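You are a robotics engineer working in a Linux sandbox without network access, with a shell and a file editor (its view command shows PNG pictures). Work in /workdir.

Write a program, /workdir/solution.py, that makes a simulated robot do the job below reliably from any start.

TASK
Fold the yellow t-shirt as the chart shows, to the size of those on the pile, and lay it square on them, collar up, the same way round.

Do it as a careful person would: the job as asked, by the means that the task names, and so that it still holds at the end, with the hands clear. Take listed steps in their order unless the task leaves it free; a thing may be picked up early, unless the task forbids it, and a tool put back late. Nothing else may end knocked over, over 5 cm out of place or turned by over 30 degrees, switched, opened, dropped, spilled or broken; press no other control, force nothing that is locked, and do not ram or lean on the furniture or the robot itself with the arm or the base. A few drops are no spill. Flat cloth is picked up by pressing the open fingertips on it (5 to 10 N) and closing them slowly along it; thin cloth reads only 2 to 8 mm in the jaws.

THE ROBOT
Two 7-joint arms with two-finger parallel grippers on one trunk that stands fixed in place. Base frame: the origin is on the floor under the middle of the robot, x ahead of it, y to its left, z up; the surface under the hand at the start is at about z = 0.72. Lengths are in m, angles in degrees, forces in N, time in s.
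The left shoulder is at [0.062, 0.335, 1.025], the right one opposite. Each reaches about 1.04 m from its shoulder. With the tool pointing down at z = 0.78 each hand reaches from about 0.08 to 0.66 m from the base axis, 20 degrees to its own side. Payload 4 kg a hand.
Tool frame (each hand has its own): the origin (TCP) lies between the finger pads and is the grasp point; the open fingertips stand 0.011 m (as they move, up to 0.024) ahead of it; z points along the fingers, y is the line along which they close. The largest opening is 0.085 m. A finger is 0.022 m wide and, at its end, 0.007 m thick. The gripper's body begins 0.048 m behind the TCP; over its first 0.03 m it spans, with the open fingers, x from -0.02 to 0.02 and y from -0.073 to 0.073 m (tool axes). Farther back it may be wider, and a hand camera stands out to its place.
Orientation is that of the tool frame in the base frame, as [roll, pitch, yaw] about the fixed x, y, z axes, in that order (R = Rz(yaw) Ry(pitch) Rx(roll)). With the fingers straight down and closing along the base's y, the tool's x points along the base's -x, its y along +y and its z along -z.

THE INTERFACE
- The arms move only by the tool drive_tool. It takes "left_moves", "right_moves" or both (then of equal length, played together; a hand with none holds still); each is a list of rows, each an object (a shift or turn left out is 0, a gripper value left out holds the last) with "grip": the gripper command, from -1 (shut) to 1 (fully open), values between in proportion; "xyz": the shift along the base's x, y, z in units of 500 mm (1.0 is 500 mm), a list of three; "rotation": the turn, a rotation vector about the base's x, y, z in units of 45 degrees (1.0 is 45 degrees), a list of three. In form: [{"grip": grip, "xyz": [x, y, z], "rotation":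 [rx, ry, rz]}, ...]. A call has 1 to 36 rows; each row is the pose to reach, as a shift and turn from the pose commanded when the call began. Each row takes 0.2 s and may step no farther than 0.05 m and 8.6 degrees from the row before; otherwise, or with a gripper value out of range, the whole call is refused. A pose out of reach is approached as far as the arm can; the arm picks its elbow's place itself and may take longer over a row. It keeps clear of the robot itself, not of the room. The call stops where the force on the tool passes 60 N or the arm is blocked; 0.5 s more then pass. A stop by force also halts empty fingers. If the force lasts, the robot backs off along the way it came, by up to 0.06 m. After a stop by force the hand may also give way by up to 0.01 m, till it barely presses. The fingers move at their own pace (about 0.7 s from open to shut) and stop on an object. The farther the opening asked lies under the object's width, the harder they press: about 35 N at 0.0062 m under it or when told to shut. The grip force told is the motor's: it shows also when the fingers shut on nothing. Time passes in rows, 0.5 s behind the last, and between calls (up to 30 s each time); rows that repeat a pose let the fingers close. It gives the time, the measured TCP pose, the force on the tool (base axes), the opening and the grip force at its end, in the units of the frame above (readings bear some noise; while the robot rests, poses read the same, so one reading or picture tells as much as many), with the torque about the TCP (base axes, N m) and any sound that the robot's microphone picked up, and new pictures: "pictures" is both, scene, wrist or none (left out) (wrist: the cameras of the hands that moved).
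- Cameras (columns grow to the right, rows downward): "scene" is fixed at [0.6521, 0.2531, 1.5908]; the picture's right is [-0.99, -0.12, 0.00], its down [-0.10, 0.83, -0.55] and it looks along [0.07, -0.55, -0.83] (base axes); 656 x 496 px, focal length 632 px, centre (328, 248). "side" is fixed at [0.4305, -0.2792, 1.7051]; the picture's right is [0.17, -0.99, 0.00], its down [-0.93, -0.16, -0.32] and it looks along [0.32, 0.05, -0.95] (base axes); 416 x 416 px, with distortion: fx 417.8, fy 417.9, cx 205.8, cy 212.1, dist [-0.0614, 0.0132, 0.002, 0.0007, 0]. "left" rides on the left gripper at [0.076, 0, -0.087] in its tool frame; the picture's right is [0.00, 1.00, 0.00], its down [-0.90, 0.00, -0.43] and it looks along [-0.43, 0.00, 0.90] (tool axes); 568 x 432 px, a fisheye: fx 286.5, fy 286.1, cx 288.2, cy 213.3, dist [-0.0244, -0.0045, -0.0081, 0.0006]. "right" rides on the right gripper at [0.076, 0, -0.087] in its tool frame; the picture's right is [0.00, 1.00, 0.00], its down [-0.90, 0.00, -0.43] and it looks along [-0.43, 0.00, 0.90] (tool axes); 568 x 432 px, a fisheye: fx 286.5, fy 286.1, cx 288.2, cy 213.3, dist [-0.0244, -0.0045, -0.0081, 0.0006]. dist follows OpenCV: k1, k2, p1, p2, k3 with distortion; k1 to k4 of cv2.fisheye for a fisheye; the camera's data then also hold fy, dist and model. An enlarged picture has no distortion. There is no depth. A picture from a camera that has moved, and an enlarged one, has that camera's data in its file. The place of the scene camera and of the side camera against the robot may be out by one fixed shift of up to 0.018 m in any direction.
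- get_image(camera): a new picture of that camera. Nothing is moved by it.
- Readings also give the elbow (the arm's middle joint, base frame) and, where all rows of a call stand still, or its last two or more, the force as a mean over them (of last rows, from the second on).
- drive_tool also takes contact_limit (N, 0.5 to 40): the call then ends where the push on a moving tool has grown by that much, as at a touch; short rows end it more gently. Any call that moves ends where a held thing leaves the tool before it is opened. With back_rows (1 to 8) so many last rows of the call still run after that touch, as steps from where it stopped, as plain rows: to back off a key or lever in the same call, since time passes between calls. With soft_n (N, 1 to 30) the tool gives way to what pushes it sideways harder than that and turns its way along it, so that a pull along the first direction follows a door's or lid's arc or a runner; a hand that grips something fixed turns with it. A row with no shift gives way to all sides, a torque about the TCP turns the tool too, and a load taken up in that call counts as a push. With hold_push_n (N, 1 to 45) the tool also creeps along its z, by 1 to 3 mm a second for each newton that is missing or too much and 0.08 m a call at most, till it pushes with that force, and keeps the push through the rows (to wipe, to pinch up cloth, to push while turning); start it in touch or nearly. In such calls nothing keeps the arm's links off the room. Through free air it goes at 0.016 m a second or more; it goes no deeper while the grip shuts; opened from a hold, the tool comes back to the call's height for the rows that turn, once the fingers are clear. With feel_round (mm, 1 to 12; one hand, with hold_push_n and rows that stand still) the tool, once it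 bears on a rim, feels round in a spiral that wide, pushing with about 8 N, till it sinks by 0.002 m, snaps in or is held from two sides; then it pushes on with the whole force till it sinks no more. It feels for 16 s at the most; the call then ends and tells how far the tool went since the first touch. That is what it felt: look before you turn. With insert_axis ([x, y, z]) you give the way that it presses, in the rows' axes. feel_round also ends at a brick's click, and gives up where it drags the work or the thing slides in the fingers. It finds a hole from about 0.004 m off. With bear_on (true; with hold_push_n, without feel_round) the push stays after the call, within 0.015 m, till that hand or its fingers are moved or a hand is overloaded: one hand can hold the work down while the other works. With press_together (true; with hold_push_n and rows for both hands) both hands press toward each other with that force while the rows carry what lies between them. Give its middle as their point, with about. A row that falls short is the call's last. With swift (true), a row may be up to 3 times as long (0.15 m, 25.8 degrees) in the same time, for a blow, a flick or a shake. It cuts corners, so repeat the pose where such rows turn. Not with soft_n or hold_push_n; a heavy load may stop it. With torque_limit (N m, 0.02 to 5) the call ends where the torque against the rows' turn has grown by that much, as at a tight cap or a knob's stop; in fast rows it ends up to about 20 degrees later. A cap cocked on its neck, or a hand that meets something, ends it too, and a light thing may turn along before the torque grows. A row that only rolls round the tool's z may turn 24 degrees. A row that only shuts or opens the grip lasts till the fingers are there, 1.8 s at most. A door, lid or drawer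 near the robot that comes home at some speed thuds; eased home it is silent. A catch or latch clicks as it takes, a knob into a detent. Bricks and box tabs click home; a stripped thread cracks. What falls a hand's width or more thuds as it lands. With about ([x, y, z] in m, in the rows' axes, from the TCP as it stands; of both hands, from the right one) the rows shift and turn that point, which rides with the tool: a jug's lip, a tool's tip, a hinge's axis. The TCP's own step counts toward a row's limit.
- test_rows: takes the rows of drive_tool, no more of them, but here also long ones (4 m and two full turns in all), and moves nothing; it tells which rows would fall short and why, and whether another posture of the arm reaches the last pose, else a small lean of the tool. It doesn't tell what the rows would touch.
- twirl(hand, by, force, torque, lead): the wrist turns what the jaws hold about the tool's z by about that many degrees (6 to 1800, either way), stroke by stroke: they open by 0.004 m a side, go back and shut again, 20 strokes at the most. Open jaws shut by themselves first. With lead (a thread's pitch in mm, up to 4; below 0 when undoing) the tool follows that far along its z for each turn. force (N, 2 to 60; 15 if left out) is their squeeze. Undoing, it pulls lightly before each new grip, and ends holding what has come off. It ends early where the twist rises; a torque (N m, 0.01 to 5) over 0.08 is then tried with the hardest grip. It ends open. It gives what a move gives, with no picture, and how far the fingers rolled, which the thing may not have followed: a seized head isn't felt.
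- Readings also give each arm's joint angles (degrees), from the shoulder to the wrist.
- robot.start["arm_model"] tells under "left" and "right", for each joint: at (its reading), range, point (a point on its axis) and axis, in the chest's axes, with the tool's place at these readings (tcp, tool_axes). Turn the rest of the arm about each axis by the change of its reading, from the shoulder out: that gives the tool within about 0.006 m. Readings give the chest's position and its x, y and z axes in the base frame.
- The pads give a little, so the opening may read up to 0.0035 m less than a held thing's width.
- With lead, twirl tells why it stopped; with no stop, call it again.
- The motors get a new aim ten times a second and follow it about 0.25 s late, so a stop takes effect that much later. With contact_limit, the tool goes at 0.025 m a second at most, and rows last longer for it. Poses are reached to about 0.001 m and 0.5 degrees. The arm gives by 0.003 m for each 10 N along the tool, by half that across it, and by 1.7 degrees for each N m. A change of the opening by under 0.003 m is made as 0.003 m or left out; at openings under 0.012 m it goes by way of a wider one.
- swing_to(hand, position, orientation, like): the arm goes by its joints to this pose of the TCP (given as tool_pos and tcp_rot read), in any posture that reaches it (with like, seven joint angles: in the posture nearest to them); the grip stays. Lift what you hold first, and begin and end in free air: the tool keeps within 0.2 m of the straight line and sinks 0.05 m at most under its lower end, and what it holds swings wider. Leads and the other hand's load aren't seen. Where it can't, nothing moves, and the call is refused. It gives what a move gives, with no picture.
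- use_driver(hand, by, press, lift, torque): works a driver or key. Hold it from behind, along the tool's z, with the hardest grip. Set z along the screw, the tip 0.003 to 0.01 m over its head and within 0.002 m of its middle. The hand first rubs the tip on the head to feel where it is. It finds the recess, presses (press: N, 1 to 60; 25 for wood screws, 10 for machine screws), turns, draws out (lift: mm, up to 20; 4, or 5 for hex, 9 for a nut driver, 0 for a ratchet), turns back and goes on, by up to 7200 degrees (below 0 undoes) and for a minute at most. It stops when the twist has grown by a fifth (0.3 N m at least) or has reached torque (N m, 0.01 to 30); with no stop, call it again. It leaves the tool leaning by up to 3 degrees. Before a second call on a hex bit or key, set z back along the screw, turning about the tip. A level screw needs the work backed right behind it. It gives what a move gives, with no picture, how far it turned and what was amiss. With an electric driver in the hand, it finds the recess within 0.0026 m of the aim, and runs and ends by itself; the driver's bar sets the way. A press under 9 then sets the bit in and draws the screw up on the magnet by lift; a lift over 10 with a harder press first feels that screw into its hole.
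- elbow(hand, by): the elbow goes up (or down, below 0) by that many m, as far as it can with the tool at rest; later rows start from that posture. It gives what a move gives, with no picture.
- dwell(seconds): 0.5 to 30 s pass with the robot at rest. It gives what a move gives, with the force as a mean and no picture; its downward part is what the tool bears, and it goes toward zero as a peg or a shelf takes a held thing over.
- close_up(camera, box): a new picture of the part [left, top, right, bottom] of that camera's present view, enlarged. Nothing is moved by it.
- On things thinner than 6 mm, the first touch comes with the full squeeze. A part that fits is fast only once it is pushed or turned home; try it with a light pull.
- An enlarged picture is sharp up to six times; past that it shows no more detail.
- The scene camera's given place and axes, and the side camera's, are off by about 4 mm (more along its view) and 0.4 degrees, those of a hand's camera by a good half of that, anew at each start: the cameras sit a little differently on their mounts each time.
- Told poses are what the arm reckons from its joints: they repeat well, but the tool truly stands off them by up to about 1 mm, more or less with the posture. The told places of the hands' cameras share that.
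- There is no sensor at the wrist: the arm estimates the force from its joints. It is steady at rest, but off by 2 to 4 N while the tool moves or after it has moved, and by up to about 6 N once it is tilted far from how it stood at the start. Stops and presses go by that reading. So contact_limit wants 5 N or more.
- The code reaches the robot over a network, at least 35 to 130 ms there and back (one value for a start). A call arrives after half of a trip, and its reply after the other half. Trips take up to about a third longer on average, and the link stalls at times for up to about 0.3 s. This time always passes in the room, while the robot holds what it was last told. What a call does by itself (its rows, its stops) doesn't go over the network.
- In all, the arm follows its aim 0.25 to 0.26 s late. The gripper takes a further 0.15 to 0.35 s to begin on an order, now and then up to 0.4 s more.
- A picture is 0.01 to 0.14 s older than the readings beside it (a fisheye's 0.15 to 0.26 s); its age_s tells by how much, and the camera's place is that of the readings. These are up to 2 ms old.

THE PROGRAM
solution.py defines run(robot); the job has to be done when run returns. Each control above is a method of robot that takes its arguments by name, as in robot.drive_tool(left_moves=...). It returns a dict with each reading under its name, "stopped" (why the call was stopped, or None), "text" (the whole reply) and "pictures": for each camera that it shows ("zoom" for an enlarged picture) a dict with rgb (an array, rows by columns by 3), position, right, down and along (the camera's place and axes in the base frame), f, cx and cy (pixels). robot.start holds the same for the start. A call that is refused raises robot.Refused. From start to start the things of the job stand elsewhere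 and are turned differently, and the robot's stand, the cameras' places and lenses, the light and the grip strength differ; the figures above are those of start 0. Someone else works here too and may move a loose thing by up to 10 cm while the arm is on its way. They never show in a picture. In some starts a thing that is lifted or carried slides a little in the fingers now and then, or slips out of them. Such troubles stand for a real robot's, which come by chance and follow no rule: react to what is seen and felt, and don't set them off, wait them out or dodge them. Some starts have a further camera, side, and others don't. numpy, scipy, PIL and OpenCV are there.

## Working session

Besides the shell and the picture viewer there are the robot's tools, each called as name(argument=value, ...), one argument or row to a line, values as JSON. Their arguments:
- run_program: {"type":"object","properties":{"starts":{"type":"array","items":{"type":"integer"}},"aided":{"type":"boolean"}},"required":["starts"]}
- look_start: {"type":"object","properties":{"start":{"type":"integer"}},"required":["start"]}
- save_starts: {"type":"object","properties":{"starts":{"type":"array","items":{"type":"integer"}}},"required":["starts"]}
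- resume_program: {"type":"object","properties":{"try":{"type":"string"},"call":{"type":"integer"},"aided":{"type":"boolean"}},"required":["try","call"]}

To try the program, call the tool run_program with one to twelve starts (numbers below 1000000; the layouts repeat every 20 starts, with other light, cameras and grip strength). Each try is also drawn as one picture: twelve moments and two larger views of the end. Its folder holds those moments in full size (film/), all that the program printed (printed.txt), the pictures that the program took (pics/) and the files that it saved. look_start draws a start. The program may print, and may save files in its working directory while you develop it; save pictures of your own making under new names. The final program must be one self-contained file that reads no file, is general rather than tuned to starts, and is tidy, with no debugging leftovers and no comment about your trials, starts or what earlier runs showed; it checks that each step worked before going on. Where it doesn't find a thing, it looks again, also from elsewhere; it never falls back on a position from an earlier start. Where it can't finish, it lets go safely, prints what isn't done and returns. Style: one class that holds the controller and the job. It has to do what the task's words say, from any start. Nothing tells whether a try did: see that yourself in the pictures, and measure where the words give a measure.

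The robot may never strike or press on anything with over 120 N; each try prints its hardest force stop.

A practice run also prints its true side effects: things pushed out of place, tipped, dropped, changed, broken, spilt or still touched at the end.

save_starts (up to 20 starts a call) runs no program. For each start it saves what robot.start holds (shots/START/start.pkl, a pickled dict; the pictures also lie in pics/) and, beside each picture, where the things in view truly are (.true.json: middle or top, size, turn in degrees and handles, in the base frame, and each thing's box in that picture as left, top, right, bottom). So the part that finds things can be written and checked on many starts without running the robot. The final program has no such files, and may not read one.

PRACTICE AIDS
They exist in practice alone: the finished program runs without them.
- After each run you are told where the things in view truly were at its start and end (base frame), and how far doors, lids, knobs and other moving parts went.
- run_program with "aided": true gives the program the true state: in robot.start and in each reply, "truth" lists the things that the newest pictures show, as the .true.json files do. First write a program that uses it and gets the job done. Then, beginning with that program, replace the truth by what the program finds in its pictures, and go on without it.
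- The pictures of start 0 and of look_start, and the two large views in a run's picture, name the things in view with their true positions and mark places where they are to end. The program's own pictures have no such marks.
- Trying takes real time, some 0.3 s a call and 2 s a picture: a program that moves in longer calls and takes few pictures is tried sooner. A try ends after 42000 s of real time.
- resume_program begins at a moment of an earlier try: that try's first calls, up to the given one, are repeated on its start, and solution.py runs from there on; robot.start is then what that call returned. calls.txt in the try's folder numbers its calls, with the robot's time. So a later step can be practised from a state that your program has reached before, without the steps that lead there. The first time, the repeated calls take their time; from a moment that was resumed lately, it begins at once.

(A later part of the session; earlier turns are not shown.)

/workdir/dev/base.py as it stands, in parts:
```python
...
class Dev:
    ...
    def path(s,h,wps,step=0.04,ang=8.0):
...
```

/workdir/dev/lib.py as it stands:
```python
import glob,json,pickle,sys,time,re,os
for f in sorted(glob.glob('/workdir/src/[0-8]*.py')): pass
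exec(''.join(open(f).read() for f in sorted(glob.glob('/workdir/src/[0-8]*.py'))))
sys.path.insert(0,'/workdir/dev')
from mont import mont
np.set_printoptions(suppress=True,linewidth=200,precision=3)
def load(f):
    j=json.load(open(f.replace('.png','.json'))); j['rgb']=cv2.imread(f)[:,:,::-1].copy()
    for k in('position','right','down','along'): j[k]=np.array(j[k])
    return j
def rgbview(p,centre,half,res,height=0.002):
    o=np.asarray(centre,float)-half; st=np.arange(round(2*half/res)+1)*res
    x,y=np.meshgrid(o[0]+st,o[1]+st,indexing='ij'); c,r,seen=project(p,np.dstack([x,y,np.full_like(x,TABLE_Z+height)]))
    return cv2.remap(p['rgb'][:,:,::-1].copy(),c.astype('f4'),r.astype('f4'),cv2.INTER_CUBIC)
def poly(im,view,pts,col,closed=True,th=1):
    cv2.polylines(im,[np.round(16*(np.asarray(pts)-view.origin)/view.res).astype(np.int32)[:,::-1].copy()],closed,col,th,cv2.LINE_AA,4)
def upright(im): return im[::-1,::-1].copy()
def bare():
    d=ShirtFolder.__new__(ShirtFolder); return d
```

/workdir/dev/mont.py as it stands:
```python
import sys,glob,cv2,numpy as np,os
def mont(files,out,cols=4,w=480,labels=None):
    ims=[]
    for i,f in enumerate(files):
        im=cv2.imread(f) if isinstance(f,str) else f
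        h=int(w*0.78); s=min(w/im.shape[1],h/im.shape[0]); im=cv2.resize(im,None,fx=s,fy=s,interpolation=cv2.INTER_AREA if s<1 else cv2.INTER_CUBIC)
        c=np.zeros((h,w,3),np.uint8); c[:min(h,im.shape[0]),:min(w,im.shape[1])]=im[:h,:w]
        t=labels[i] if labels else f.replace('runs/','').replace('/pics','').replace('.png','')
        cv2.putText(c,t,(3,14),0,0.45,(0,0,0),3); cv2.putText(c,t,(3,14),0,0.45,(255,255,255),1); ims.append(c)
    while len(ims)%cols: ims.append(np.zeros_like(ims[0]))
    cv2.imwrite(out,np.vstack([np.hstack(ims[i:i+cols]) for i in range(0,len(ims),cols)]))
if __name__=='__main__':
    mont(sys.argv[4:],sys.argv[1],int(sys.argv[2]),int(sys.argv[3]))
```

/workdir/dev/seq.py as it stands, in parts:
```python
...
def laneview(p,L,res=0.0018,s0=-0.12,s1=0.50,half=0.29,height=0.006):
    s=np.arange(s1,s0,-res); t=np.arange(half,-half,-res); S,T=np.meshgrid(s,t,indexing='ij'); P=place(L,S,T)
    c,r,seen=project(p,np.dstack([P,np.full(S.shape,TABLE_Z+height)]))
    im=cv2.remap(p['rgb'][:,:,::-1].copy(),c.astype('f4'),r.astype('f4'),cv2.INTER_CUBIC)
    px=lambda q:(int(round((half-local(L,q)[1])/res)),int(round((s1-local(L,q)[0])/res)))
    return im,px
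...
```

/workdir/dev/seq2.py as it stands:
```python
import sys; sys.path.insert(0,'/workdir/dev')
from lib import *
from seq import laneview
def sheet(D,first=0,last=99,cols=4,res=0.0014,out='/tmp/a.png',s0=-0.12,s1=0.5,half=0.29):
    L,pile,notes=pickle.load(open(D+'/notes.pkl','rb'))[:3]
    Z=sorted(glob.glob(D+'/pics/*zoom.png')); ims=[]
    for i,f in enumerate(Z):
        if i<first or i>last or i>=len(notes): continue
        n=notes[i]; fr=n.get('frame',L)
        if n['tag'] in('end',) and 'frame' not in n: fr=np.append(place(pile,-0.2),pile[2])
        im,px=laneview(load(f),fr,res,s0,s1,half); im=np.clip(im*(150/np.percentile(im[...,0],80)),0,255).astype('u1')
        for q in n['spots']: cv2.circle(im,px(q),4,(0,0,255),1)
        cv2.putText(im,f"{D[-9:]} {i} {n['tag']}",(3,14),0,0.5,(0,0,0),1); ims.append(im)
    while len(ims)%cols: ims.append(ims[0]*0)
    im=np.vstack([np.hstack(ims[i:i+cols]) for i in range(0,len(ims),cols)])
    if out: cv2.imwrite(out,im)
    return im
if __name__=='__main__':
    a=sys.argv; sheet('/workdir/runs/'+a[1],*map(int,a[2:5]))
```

View /workdir/runs/013_start27/film.png

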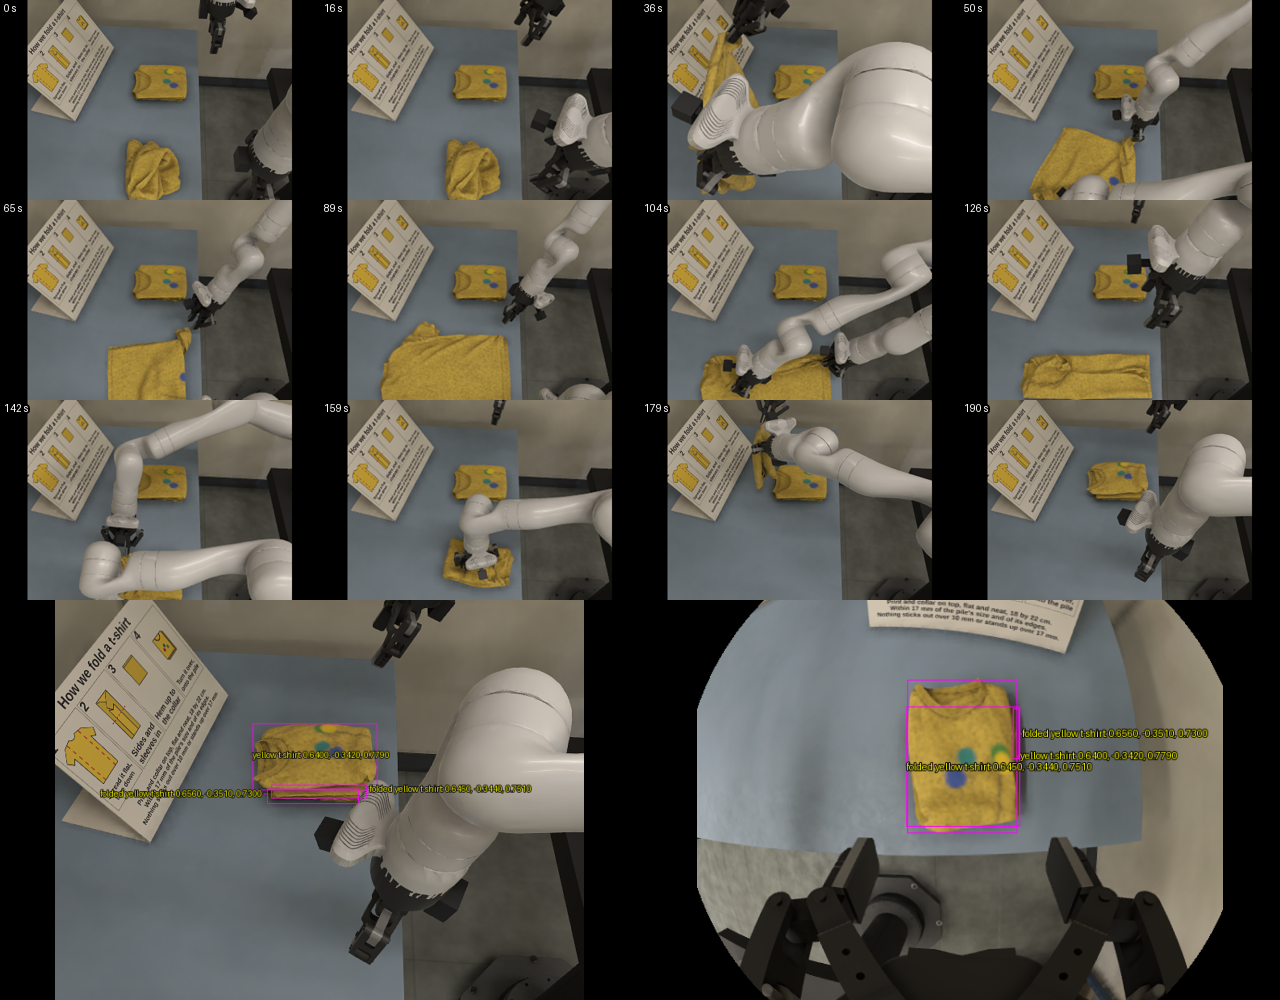

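```bash
cd /workdir; ls runs/013_start27/pics | tail -12; cat runs/013_start27/pics/$(ls runs/013_start27/pics | grep true | tail -1) | head -c 2500; python3 - <<'E'
import cv2,glob,numpy as np
rows=[]
for n in(27,19,20,1):
    D=f'/workdir/runs/013_start{n}'
    a=cv2.imread(sorted(glob.glob(D+'/film/*.png'))[-1]); z=cv2.imread(sorted(glob.glob(D+'/pics/*zoom.png'))[-1]); s=cv2.imread(sorted(glob.glob(D+'/pics/*scene.png'))[-1])
    rows.append(np.vstack([cv2.resize(s,(480,363)),cv2.resize(a,(480,363)),cv2.resize(z,(480,480))]))
cv2.imwrite('/tmp/a.png',np.hstack(rows))
E
```

```text
083_left.json
083_left.png
084_zoom.json
084_zoom.png
086_right.json
086_right.png
092_scene.json
092_scene.png
096_right.json
096_right.png
097_zoom.json
097_zoom.pngcat: runs/013_start27/pics/: Is a directory
```

View /tmp/a.png

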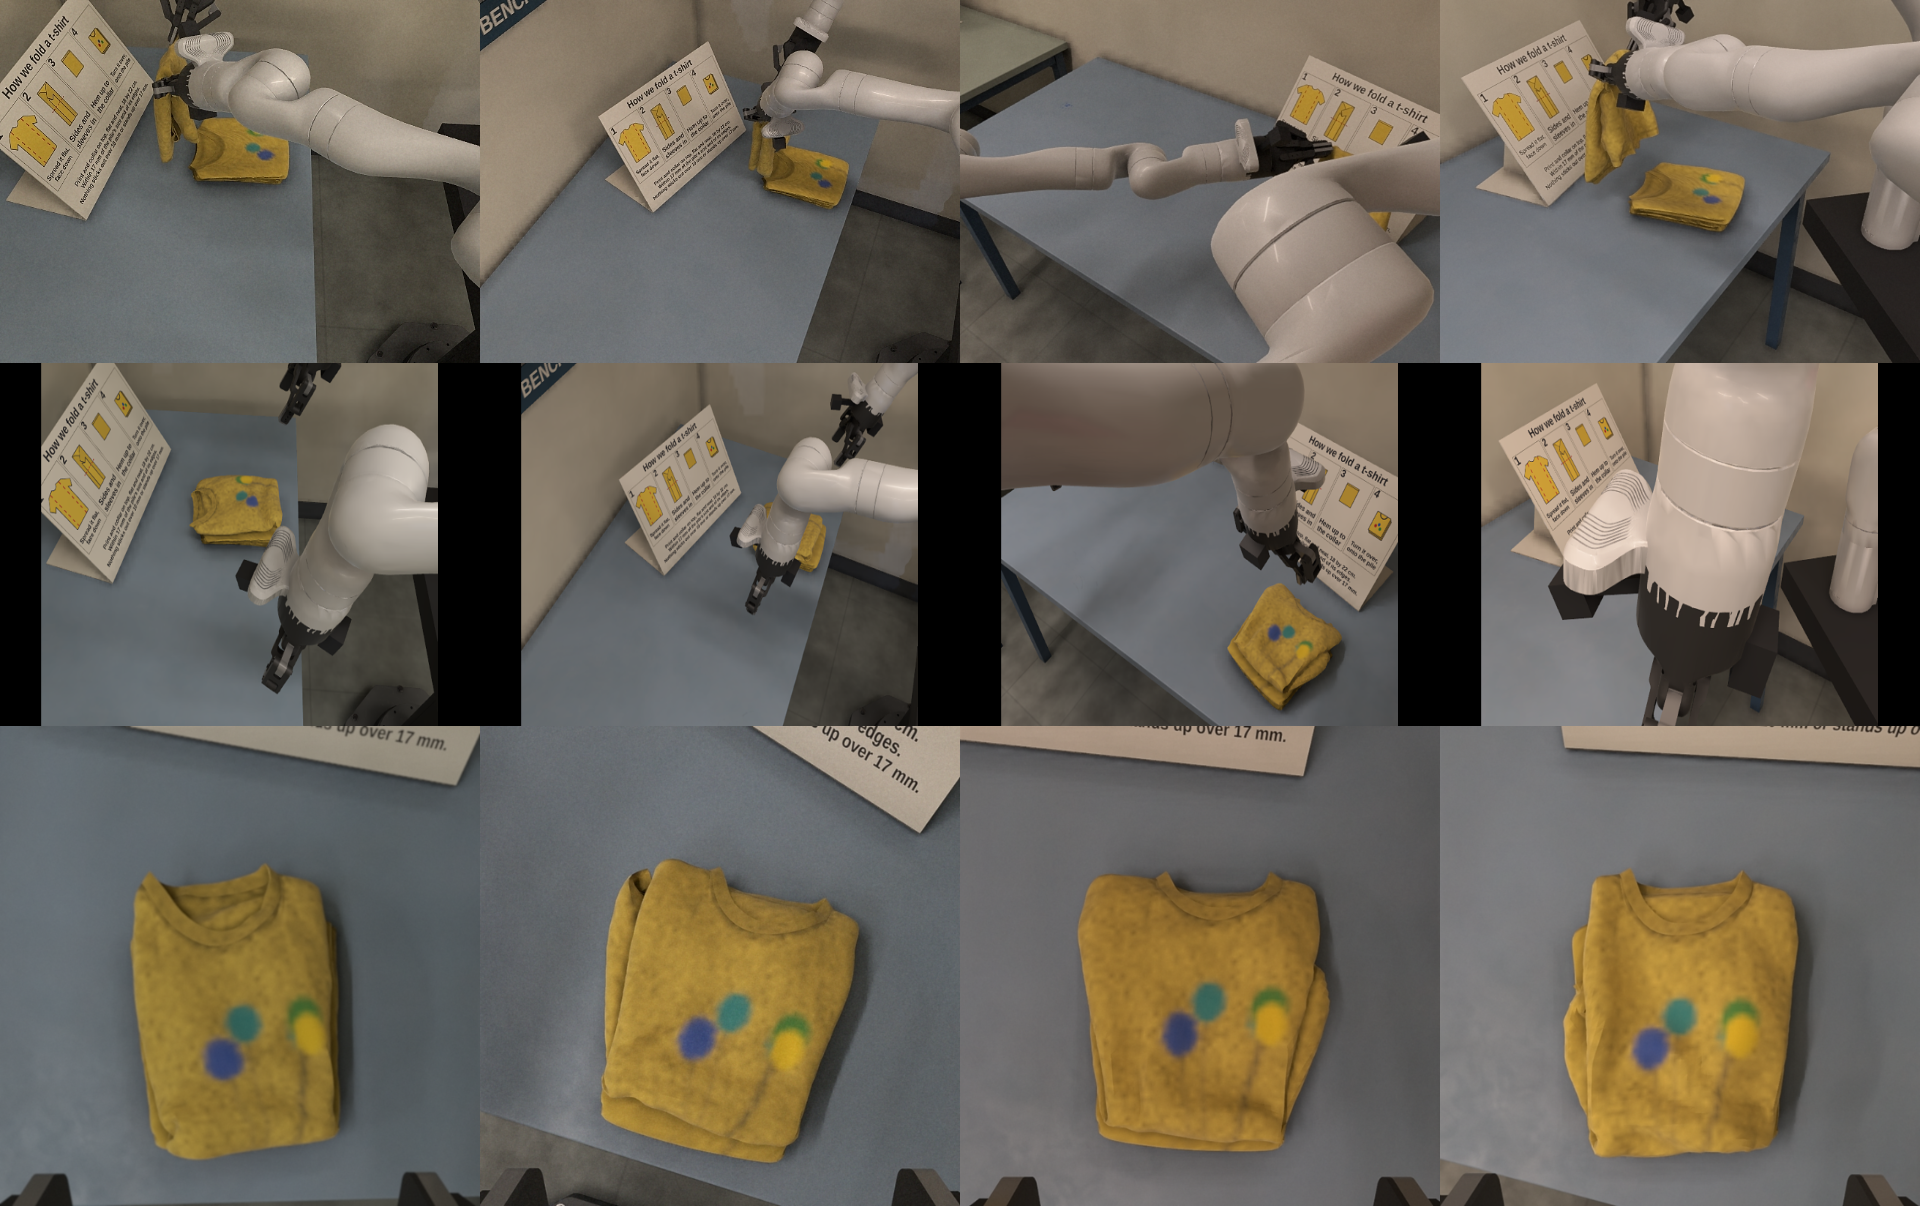

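```bash
cd /workdir; cut -c1-215 runs/013_start27/log.txt | grep -v "^  !!\|TRUTH"; echo; grep -n "" runs/013_start7/log.txt | sed -n '20,45p' | grep -v TRUTH | cut -c1-215
```

```text
swing 24s t=8 left True (8,4,-16,96,2,54,-1) (.090,.331,1.445) 
swing 20s t=16 right True (2,4,-10,96,1,55,-1) (.089,-.335,1.445) 
survey 3r 3s t=18 L(.606,.090,1.098) F(2,2,1) w85.2 J(17,11,-8,101,6,23,-5) e0.31 R(.646,-.219,1.096) F(-1,-0,2) w85.2 J(3,11,-9,101,4,22,-4) e-0.33
PILE (.642,-.343,2.863) EDGE (.481,-.097,.338) LANE (.530,.040,4.000) (.082,.121,.144,.045,.061) SHIRT (.656,.042)
look_from 6r 10s t=22 L(.507,.031,1.051) F(2,1,1) w85.2 J(48,20,6,84,16,62,-53) e0.23 R(.593,-.416,1.040) F(-0,0,0) w85.2 J(-8,24,2,75,-1,70,1) e-0.36
GRIPS r f41 s(8,7) l f1 s(10,0)
approach 13r 88s t=26 R(.720,-.058,.753) F(1,0,-0) w39.6 J(17,63,-10,53,7,55,17) e-0.23 L(.642,.150,.753) F(-0,-1,-0) w40.1 J(20,50,1,83,5,37,-24) e0.23
pinch 9r 177s t=29 R(.720,-.057,.725) F(-0,0,4) w5.5 J(17,66,-10,52,7,53,18) e-0.22 L(.642,.151,.725) F(3,-1,5) w3.6 J(19,53,1,83,4,35,-24) e0.23
hold_up 14r 181s t=33 L(.772,.162,1.209) F(2,-1,1) w3.6 J(7,28,-9,53,4,56,1) e0.31 R(.787,-.046,1.209) F(-0,0,1) w5.5 J(18,34,-6,43,3,57,2) e-0.26
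hold_up 3r 85s t=36 L(.768,.192,1.209) F(2,-4,1) w3.6 J(3,26,-11,56,1,55,6) e0.33 R(.788,-.077,1.208) F(-1,3,1) w5.5 J(14,33,-8,46,1,56,6) e-0.28
lay_down 30r 215s t=42 L(.528,.170,.780) F(2,-0,-1) w27.6 J(30,35,11,119,-4,6,-3) e0.21 R(.545,-.088,.781) F(-1,-1,0) w28.3 J(30,37,4,120,0,-6,-4) e-0.21
look_from 10r 10s t=46 L(.568,.045,1.140) F(0,0,1) w84.7 J(51,25,26,61,2,78,-34) e0.19 R(.596,-.406,1.040) F(-1,-0,-0) w85.2 J(-4,25,7,75,-3,71,2) e-0.35
GRIPS l f-36 s(8,-6) r f4 s(10,1)
approach 12r 39s t=50 L(.715,.199,.753) F(1,0,2) w40.3 J(12,57,6,66,-12,48,34) e0.26 R(.580,-.099,.752) F(-1,-0,0) w39.6 J(28,47,4,91,3,33,-25) e-0.19
pinch 9r 125s t=53 L(.713,.191,.725) F(3,-1,4) w3.6 J(12,59,5,68,-12,44,34) e0.26 R(.579,-.093,.724) F(1,-0,1) w4.1 J(28,50,3,92,3,29,-25) e-0.18
hold_up 15r 99s t=56 L(.770,.207,1.209) F(0,1,1) w3.6 J(13,25,11,57,-16,56,15) e0.29 R(.790,-.091,1.210) F(-1,1,1) w4.1 J(12,33,-10,46,2,56,6) e-0.29
hold_up 3r 60s t=58 L(.767,.232,1.209) F(1,-2,0) w3.6 J(9,24,10,58,-18,56,19) e0.31 R(.791,-.118,1.210) F(-1,2,2) w4.1 J(8,32,-11,48,-0,56,9) e-0.30
HALF 0.167
lay_down 31r 204s t=65 L(.493,.207,.779) F(0,1,-1) w28.3 J(10,32,-2,120,-20,15,23) e0.30 R(.517,-.129,.780) F(-0,1,1) w28.1 J(24,34,1,121,-7,2,7) e-0.24
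look_from 10r 20s t=69 L(.567,.043,1.140) F(-1,0,1) w85.2 J(50,25,22,61,4,77,-35) e0.20 R(.595,-.405,1.039) F(1,-1,0) w85.2 J(2,25,16,76,-8,71,6) e-0.33
GRIPS r f56 s(13,20) l f-34 s(8,-6)
approach 14r 11s t=73 R(.802,-.044,.755) F(-1,1,1) w40.3 J(12,70,-8,41,-10,51,47) e-0.25 L(.742,.254,.752) F(1,-1,2) w40.3 J(6,60,4,61,-10,51,36) e0.30
pinch 10r 55s t=76 R(.789,-.033,.727) F(-1,-1,4) w1.9 J(13,71,-8,45,-10,47,47) e-0.25 L(.734,.239,.724) F(2,2,4) w2.4 J(6,61,3,63,-11,48,36) e0.29
hold_up 14r 76s t=79 L(.770,.188,1.210) F(2,1,1) w2.4 J(5,27,-8,54,-0,56,76) e0.32 R(.788,-.072,1.209) F(-0,0,2) w1.7 J(14,33,-8,46,3,56,74) e-0.28
hold_up 1r 44s t=82 L(.768,.216,1.208) F(1,-2,1) w2.4 J(1,26,-9,56,-2,56,79) e0.33 R(.789,-.101,1.207) F(-2,2,1) w1.7 J(10,32,-10,48,0,55,78) e-0.30
HALF 0.151
lay_down 30r 132s t=89 L(.508,.220,.781) F(-0,0,-1) w28.3 J(12,33,-3,120,9,12,104) e0.29 R(.534,-.140,.784) F(-0,-0,2) w27.6 J(14,35,-8,120,22,2,92) e-0.28
look_from 19r 12s t=94 L(.567,.043,1.140) F(-0,2,0) w84.7 J(54,25,29,61,-0,78,-33) e0.19 R(.596,-.406,1.039) F(-1,-0,0) w84.7 J(1,25,16,75,-8,71,6) e-0.33
FIT (-.026,.003) 0.14298947796013906 rms 0.0033
EDGES ['(138,156,155,156,157,155,152,179,194,171,96)', '(146,155,154,156,158,155,178,205,203,154,96)']
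GRIPS r f4 s(22,2) l f4 s(22,2)
approach 13r 10s t=98 R(.846,-.148,.755) F(1,-0,2) w40.1 J(18,69,11,43,-8,48,-7) e-0.21 L(.545,-.108,.754) F(1,1,0) w40.1 J(64,56,25,78,-4,36,-53) e0.02
pinch 10r 48s t=101 R(.845,-.131,.726) F(-0,-1,3) w2.4 J(20,71,14,43,-10,45,-8) e-0.20 L(.546,-.092,.726) F(0,-1,2) w2.9 J(63,57,24,82,-4,31,-52) e0.02
carry_over 10r 65s t=104 L(.539,.001,.737) F(1,-2,1) w2.9 J(58,48,22,111,-3,-2,-48) e0.06 R(.831,.110,.738) F(-1,-1,1) w2.4 J(39,74,18,42,-10,28,-28) e-0.08
carry_over 6r 34s t=105 R(.829,.156,.783) F(-2,-1,0) w27.6 J(41,73,20,40,-10,28,-31) e-0.07 L(.538,.035,.778) F(4,-0,0) w28.1 J(55,41,22,115,-1,-1,-45) e0.10
look_from 16r 20s t=109 L(.567,.043,1.141) F(1,-0,2) w85.2 J(52,25,26,62,1,77,-33) e0.19 R(.594,-.405,1.040) F(-0,0,1) w85.2 J(2,24,16,76,-8,70,6) e-0.33
FIT (-.029,-.000) 0.8164603386192386 rms 0.0030
EDGES ['(131,155,153,154,155,153,150,179,193,172,102)', '(75,76,76,78,76,74,74,75,76,75,68)']
GRIPS l f5 s(16,1) r f5 s(28,2)
approach 18r 16s t=114 L(.837,.254,.754) F(1,0,2) w39.6 J(12,69,18,40,-16,56,-5) e0.25 R(.528,.194,.755) F(0,-1,1) w39.6 J(69,59,22,72,8,34,-61) e0.01
pinch 10r 61s t=116 L(.839,.240,.726) F(1,2,3) w2.4 J(13,72,18,39,-16,55,-7) e0.25 R(.530,.177,.727) F(0,-1,3) w1.9 J(69,60,22,76,8,29,-62) e0.01
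carry_over 9r 82s t=120 R(.539,.081,.736) F(1,-0,0) w1.9 J(63,53,21,93,9,17,-56) e-0.03 L(.861,.025,.746) F(0,0,1) w2.4 J(29,72,21,42,-18,38,-21) e0.14
carry_over 6r 50s t=122 L(.865,-.020,.789) F(2,-1,1) w28.1 J(32,71,21,39,-18,39,-24) e0.13 R(.543,.047,.774) F(1,0,0) w28.1 J(60,46,21,98,10,18,-53) e-0.07
look_from 13r 24s t=126 L(.566,.043,1.140) F(2,2,1) w85.2 J(51,24,23,62,3,77,-35) e0.20 R(.595,-.405,1.041) F(-1,-1,1) w85.2 J(-1,25,11,75,-5,71,4) e-0.34
EDGES ['(74,74,73,74,74,75,76,72,71,72,66)', '(73,74,76,77,76,74,74,75,78,75,68)']
STRIP (.196,.002) -0.1835396613807614 0.4184500310286964 0.14870586339968253
GRIPS r f94 s(3,26) l f94 s(6,-14)
approach 16r 14s t=131 R(.523,-.013,.758) F(-0,0,1) w45.1 J(4,50,-28,100,-8,21,81) e-0.32 L(.515,.096,.756) F(1,0,1) w45.1 J(33,42,19,106,-48,32,-72) e0.18
pinch 11r 92s t=134 R(.540,-.010,.728) F(-0,2,4) w2.4 J(4,54,-27,97,-6,20,82) e-0.31 L(.534,.096,.726) F(-3,0,5) w1.9 J(30,47,16,103,-50,30,-69) e0.18
fold_hem 7r 64s t=136 L(.368,.085,.743) F(3,0,0) w1.9 J(39,37,15,122,-51,27,-74) e0.17 R(.375,-.022,.745) F(0,-1,0) w2.4 J(6,45,-30,120,-9,11,75) e-0.30
carry_over 13r 106s t=139 L(.701,.107,.747) F(1,-0,1) w1.9 J(22,67,26,47,-38,73,-92) e0.19 R(.708,.001,.748) F(0,0,2) w2.4 J(10,73,-23,39,-2,66,78) e-0.27
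carry_over 6r 47s t=142 R(.752,.004,.791) F(-1,1,1) w28.3 J(10,69,-22,40,-1,59,78) e-0.26 L(.746,.110,.787) F(0,0,-1) w28.1 J(20,66,26,41,-37,73,-93) e0.20
look_from 14r 10s t=146 L(.567,.043,1.140) F(1,0,1) w84.7 J(51,25,24,62,3,77,-34) e0.20 R(.594,-.405,1.040) F(-0,0,2) w84.7 J(-3,24,9,75,-4,71,3) e-0.34
PACKET (.131,.004) -0.1835396613807614 0.22394688749805397 0.1506372504680663
GOAL (.633,.007,180.000)
approach 13r 9s t=150 L(.660,.053,.778) F(0,-1,-0) w84.7 J(25,62,2,51,-2,67,46) e0.18 R(.595,-.397,1.040) F(-0,1,1) w84.7 J(-2,24,8,75,-4,71,3) e-0.34
turn_round 2r 60s t=153 L(.660,.052,.734) F(1,-1,2) w85.2 J(25,65,2,52,-2,62,46) e0.17
turn_round 23r 190s t=158 L(.634,.006,.728) F(0,-1,8) w85.9 J(42,68,35,55,-36,66,-119) e0.07
turn_round 2r 31s t=160 L(.633,.007,.773) F(1,-1,-1) w84.7 J(43,64,36,54,-35,70,-120) e0.08
look_from 14r 14s t=163 L(.481,-.002,1.045) F(2,-1,1) w84.7 J(68,22,28,84,7,61,-50) e0.18 R(.586,-.451,1.040) F(2,-0,1) w84.7 J(-7,24,10,75,-5,71,4) e-0.36
PACKET (.626,.007,175.500) 0.22545329167550737 0.15091458355272344
look_from 5r 4s t=165 R(.555,-.341,1.059) F(-0,0,1) w84.7 J(3,8,5,99,-0,48,0) e-0.33 L(.551,.110,1.034) F(0,-1,2) w84.7 J(21,24,-5,77,2,69,-2) e0.27
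PILE (.641,-.341,2.863) 0.7437964
GRIPS l f-70 s(-1,-30) r f-102 s(-2,37)
approach 18r 30s t=170 L(.737,.062,.756) F(2,-0,2) w54.0 J(1,73,-25,42,-7,63,65) e0.33 R(.731,-.057,.763) F(-1,0,0) w54.7 J(8,72,6,42,-46,72,-91) e-0.28
pinch 11r 105s t=173 L(.718,.053,.731) F(4,0,5) w6.7 J(1,72,-26,49,-7,57,66) e0.33 R(.709,-.052,.732) F(-0,-1,6) w6.5 J(8,71,4,50,-47,65,-86) e-0.28
turn_onto_pile 26r 210s t=179 L(.771,-.283,1.001) F(2,1,1) w6.5 J(32,60,-15,40,0,27,30) e0.14 R(.776,-.386,.999) F(0,1,2) w6.0 J(-16,51,12,43,-46,81,-67) e-0.42
turn_onto_pile 21r 171s t=185 L(.511,-.296,.822) F(1,1,1) w28.3 J(77,54,27,84,3,4,-8) e-0.00 R(.516,-.400,.825) F(-2,1,2) w28.1 J(-42,40,-2,121,-76,47,13) e-0.51
look_from 15r 17s t=189 R(.555,-.340,1.058) F(0,-1,1) w85.2 J(-1,8,-0,100,0,47,0) e-0.34 L(.553,.110,1.039) F(1,-1,1) w85.2 J(33,24,15,76,-7,70,5) e0.24

20:hold_up 3r 76s t=57 L(.767,.234,1.209) F(-2,-4,-1) w2.5 J(5,24,3,58,-13,55,17) e0.32 R(.791,-.129,1.210) F(-1,5,-3) w4.0 J(5,31,-13,49,-1,55,11) e-0.32
21:  !! ['(.763,.292,1.208)', '(.796,-.187,1.208)'] stopped in row 2 (right hand): the force on the tool changed by as much as was asked; the commanded pose now lies on the row's line, as far along as the tool got |
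22:HALF 0.174
23:lay_down 31r 176s t=63 L(.493,.209,.779) F(-0,-1,-2) w27.5 J(7,33,-6,120,-11,14,14) e0.31 R(.518,-.143,.779) F(-1,1,-2) w28.0 J(13,35,-8,119,4,5,0) e-0.28
24:look_from 10r 22s t=67 L(.566,.040,1.139) F(1,-0,0) w85.3 J(46,25,14,60,8,79,-38) e0.21 R(.595,-.411,1.039) F(-1,2,-1) w85.3 J(-9,25,-1,75,1,70,-1) e-0.36
26:GRIPS r f64 s(15,31) l f-26 s(9,-4)
27:approach 15r 14s t=70 R(.818,-.031,.756) F(-2,1,1) w40.5 J(3,74,-28,41,-1,46,58) e-0.32 L(.717,.243,.752) F(1,-0,-1) w39.5 J(7,56,1,68,-5,46,22) e0.29
28:pinch 10r 49s t=73 R(.803,-.023,.728) F(-0,-1,1) w0.0 J(3,75,-29,46,-1,41,59) e-0.32 L(.712,.226,.724) F(-1,-0,1) w2.7 J(8,58,0,70,-5,42,22) e0.29
29:SETBACK the cloth is not in the fingers
30:let_go 5r 33s t=75 L(.710,.226,.772) F(-0,1,-0) w39.5 J(8,54,0,69,-5,48,22) e0.29 R(.801,-.023,.775) F(-2,0,-1) w40.0 J(3,71,-28,46,-1,46,57) e-0.32
31:look_from 14r 13s t=79 L(.566,.038,1.139) F(1,0,-0) w85.3 J(46,24,14,61,8,77,-38) e0.21 R(.593,-.410,1.038) F(-0,1,-1) w85.3 J(-9,24,-1,75,-0,70,1) e-0.36
33:GRIPS r f66 s(14,31) l f-24 s(9,-4)
34:approach 15r 11s t=83 R(.812,-.025,.755) F(-1,2,-1) w39.5 J(4,75,-28,39,-2,49,61) e-0.31 L(.708,.236,.751) F(-1,-1,-0) w40.5 J(7,56,1,70,-6,45,21) e0.29
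35:pinch 10r 45s t=86 R(.798,-.018,.729) F(-1,-0,2) w2.0 J(3,75,-28,46,-2,42,61) e-0.31 L(.704,.221,.724) F(0,1,4) w3.2 J(8,57,1,73,-6,40,20) e0.28
36:hold_up 14r 74s t=89 L(.770,.172,1.209) F(1,-0,1) w2.7 J(3,28,-16,54,8,56,70) e0.33 R(.787,-.067,1.210) F(-0,2,-3) w1.5 J(10,34,-20,45,13,56,69) e-0.29
37:hold_up 2r 58s t=92 L(.767,.209,1.207) F(0,-3,-0) w2.7 J(-2,26,-16,57,2,54,76) e0.34 R(.789,-.104,1.207) F(-1,6,-3) w1.5 J(5,32,-22,49,10,55,73) e-0.32
38:  !! ['(.768,.222,1.207)', '(.791,-.117,1.207)'] stopped in row 2 (right hand): the force on the tool changed by as much as was asked; the commanded pose now lies on the row's line, as far along as the tool got |
39:HALF 0.149
40:lay_down 31r 88s t=96 L(.695,.198,.876) F(-2,1,1) w2.7 J(4,36,-10,97,10,16,67) e0.32 R(.716,-.104,.877) F(0,3,-3) w0.0 J(10,40,-11,89,11,19,68) e-0.29
41:  !! ['(.500,.182,.782)', '(.520,-.115,.785)'] stopped in row 19 (right hand): the held thing left the tool; the commanded pose is now the measured one | left joints allow a turn about the tool's z of: [150.0, -3
42:SETBACK stopped in row 19 (right hand): the held thing left the tool; the commanded pose is now the measured one
43:let_go 5r 24s t=98 L(.695,.197,.926) F(0,0,0) w40.0 J(2,32,-12,93,9,24,68) e0.33 R(.716,-.103,.927) F(1,1,-1) w40.0 J(9,36,-13,85,10,26,68) e-0.30
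44:look_from 14r 10s t=101 L(.566,.038,1.140) F(1,-1,-0) w85.3 J(47,25,16,60,7,78,-38) e0.20 R(.594,-.410,1.040) F(-0,3,-3) w85.3 J(-2,24,11,75,-6,71,4) e-0.34
```

```bash
cd /workdir; cat > /tmp/v.py <<'E'
import sys; sys.path.insert(0,'/workdir/dev')
from seq2 import *
rows=[]
for n,i in((27,5),(19,5),(20,5),(1,6)):
    D=f'/workdir/runs/013_start{n}'
    rows.append(np.vstack([sheet(D,i,i,1,0.0008,None,-0.05,0.44,0.17),sheet(D,i+1,i+1,1,0.0008,None,-0.02,0.30,0.17)]))
    L,pile,notes=pickle.load(open(D+'/notes.pkl','rb'))[:3]; Z=sorted(glob.glob(D+'/pics/*zoom.png'))
    c={27:(.626,.007,175.5),19:(.644,.112,166),20:(.644,0,171),1:(.636,-.243,182)}[n]
    im,_=laneview(load(Z[i+2]),np.array(c),0.0008,-0.16,0.16,0.17); rows[-1]=np.vstack([rows[-1],np.clip(im*(150/np.percentile(im[...,0],80)),0,255).astype('u1')])
cv2.imwrite('/tmp/a.png',np.hstack(rows))
E
python3 /tmp/v.py
```

```text
(no output)
```

View /tmp/a.png

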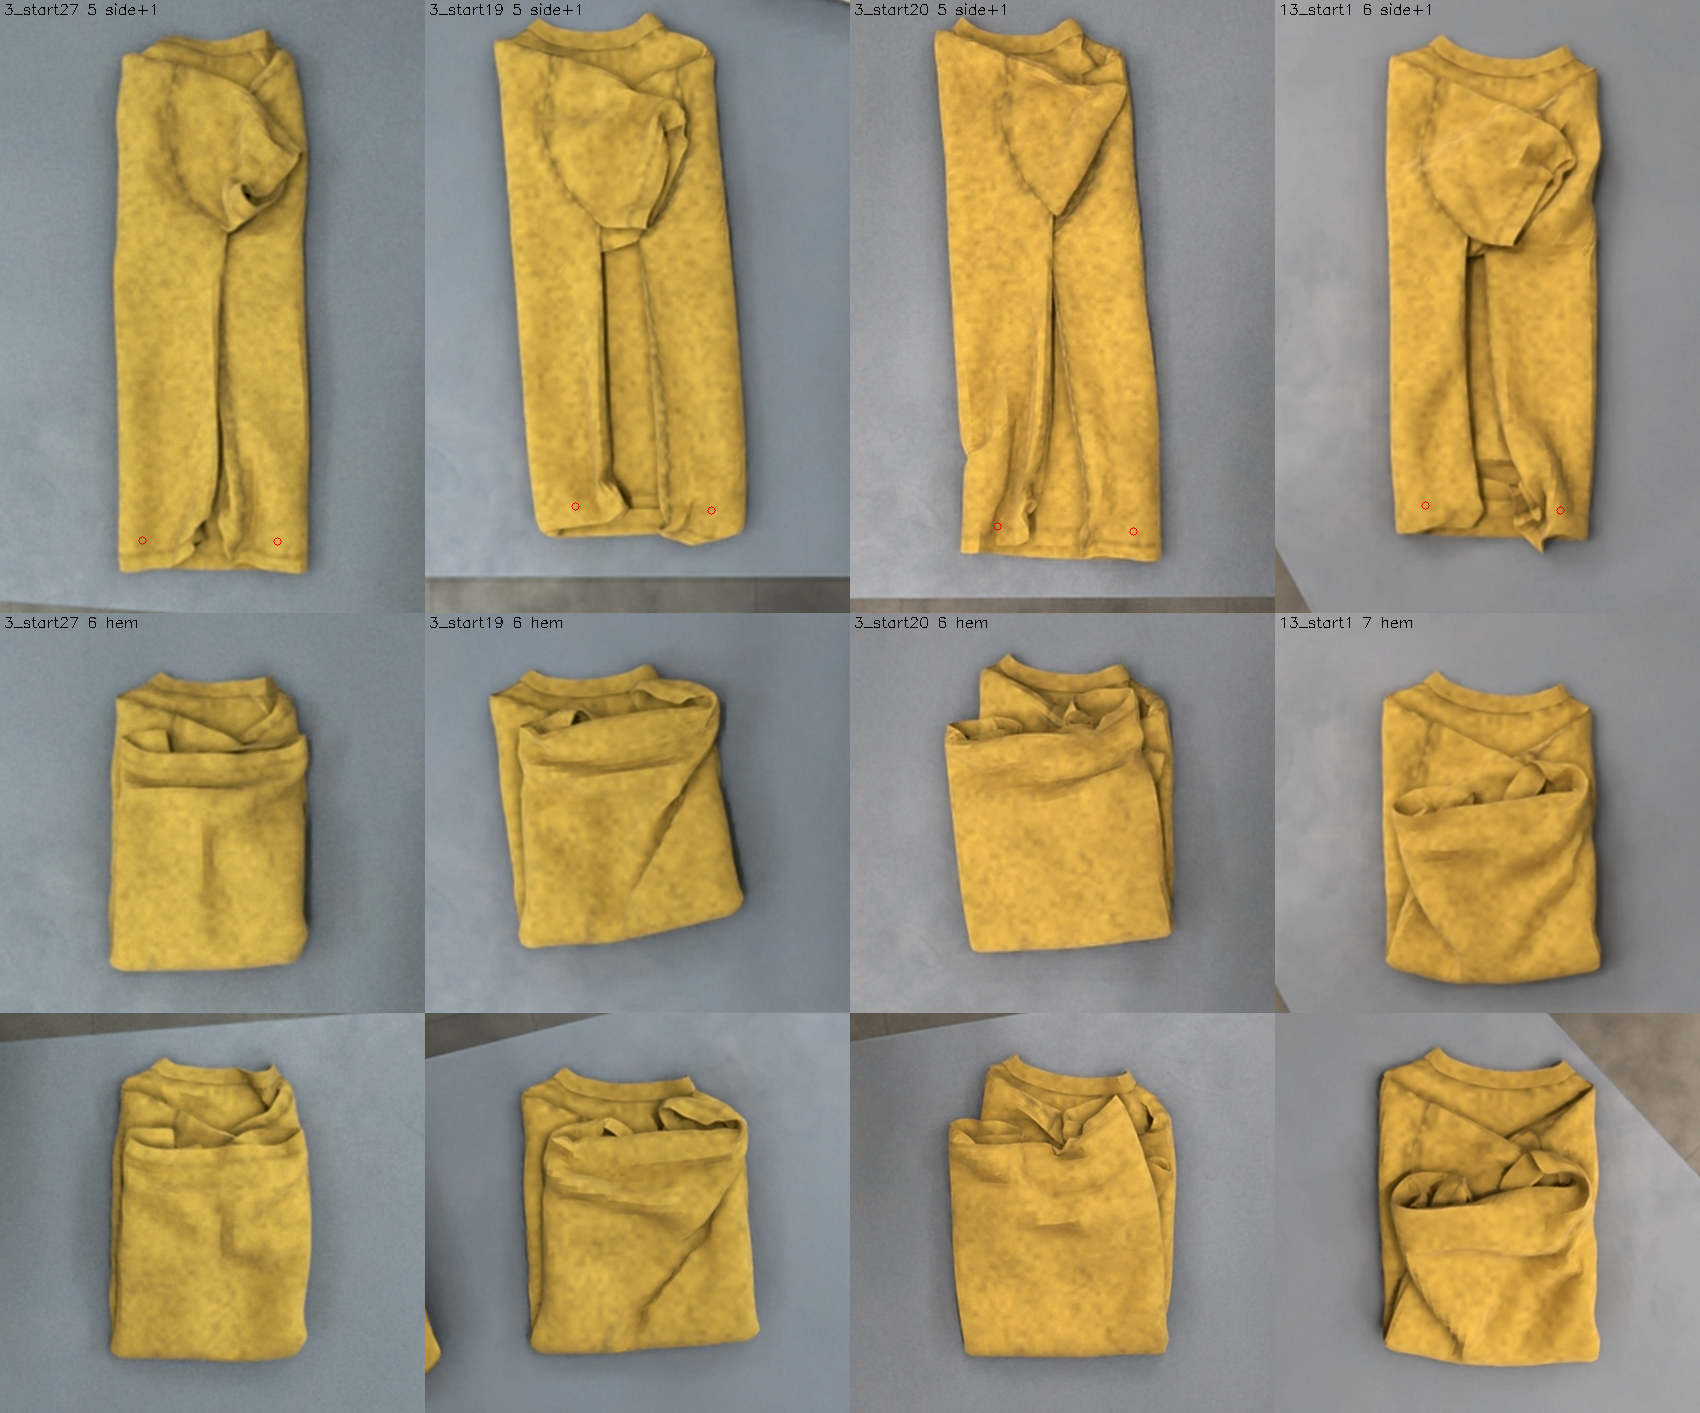

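```bash
cd /workdir; cat dev/lib.py | head -40; for r in 008_start0 009_start1 010_start0 011_start0; do ls runs/$r | tr '\n' ' '; ls runs/$r/pics | grep png | tr '\n' ' '; echo; grep -m3 "TRUTH\|LANE" runs/$r/log.txt | cut -c1-200; done; grep -h "^pinch" runs/013_*/log.txt | grep -o "F([-0-9,]*) w[0-9.]*" | awk '{print $2}' | sort | uniq -c | sort -k2 | tr '\n' ' '
```

```text
import glob,json,pickle,sys,time,re,os
for f in sorted(glob.glob('/workdir/src/[0-8]*.py')): pass
exec(''.join(open(f).read() for f in sorted(glob.glob('/workdir/src/[0-8]*.py'))))
sys.path.insert(0,'/workdir/dev')
from mont import mont
np.set_printoptions(suppress=True,linewidth=200,precision=3)
def load(f):
    j=json.load(open(f.replace('.png','.json'))); j['rgb']=cv2.imread(f)[:,:,::-1].copy()
    for k in('position','right','down','along'): j[k]=np.array(j[k])
    return j
def rgbview(p,centre,half,res,height=0.002):
    o=np.asarray(centre,float)-half; st=np.arange(round(2*half/res)+1)*res
    x,y=np.meshgrid(o[0]+st,o[1]+st,indexing='ij'); c,r,seen=project(p,np.dstack([x,y,np.full_like(x,TABLE_Z+height)]))
    return cv2.remap(p['rgb'][:,:,::-1].copy(),c.astype('f4'),r.astype('f4'),cv2.INTER_CUBIC)
def poly(im,view,pts,col,closed=True,th=1):
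    cv2.polylines(im,[np.round(16*(np.asarray(pts)-view.origin)/view.res).astype(np.int32)[:,::-1].copy()],closed,col,th,cv2.LINE_AA,4)
def upright(im): return im[::-1,::-1].copy()
def bare():
    d=ShirtFolder.__new__(ShirtFolder); return d
calls.txt film film.png log.txt pics printed.txt solution.py 000_left.png 000_right.png 000_scene.png 000_side.png 004_left.png 005_right.png 
calls.txt film film.png log.txt pics printed.txt solution.py 000_left.png 000_right.png 000_scene.png 000_side.png 005_left.png 006_right.png 008_left.png 009_right.png 012_right.png 013_zoom.png 015_right.png 024_right.png 033_right.png 
PILE (.383,-.508,-28.838) EDGE (.428,-.245,-44.611) LANE (.580,-.270,12.000) 0.48000955645671134 SHIRT (.614,-.240)
calls.txt film film.png log.txt notes.pkl pics printed.txt solution.py 000_left.png 000_right.png 000_scene.png 000_side.png 005_left.png 006_right.png 008_left.png 009_right.png 011_right.png 021_left.png 022_zoom.png 032_left.png 033_zoom.png 043_left.png 044_zoom.png 054_left.png 055_zoom.png 062_left.png 063_zoom.png 069_left.png 070_zoom.png 077_left.png 078_zoom.png 
PILE (.674,-.435,-15.566) EDGE (.481,-.279,.328) LANE (.525,.080,8.000) 0.49 SHIRT (.666,-.117)
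TRUTH H open 0.69 top 0.754 own ['(.129,-.169)', '(.310,.033)', '(.106,.190)', '(-.082,-.132)'] neck (-.041,.114)
TRUTH F45 open 0.74 top 0.755 own ['(-.056,-.160)', '(-.035,.115)', '(.210,.171)', '(.230,-.139)'] neck (.309,.021)
calls.txt film film.png log.txt notes.pkl pics printed.txt solution.py 000_left.png 000_right.png 000_scene.png 000_side.png 005_left.png 006_right.png 008_left.png 009_right.png 012_right.png 013_zoom.png 023_left.png 024_zoom.png 034_left.png 035_zoom.png 
PILE (.694,-.446,-13.760) EDGE (.481,-.279,.318) LANE (.510,.040,4.000) 0.497 SHIRT (.666,-.118)
TRUTH heap open 0.24 top 0.793 own ['(.159,-.183)', '(.138,-.119)', '(.125,-.079)', '(.191,-.259)'] neck (.168,-.060)
TRUTH H open 0.64 top 0.763 own ['(.261,-.194)', '(.324,.020)', '(.149,.114)', '(.044,-.137)'] neck (.044,.111)
      6 w0.0       2 w1.5       1 w1.6       3 w1.9      13 w2.0       2 w2.1       4 w2.3      17 w2.4       3 w2.5      11 w2.7       3 w2.8       1 w2.9       2 w3.1      10 w3.2       7 w3.5       5 w3.6       1 w3.9       5 w4.0       3 w4.1       1 w4.3       5 w4.4       2 w4.8       1 w5.3       2 w5.5       2 w6.0       1 w6.4       2 w6.5       1 w6.7       1 w7.1       1 w7.2       1 w8.0       1 w8.2 
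```

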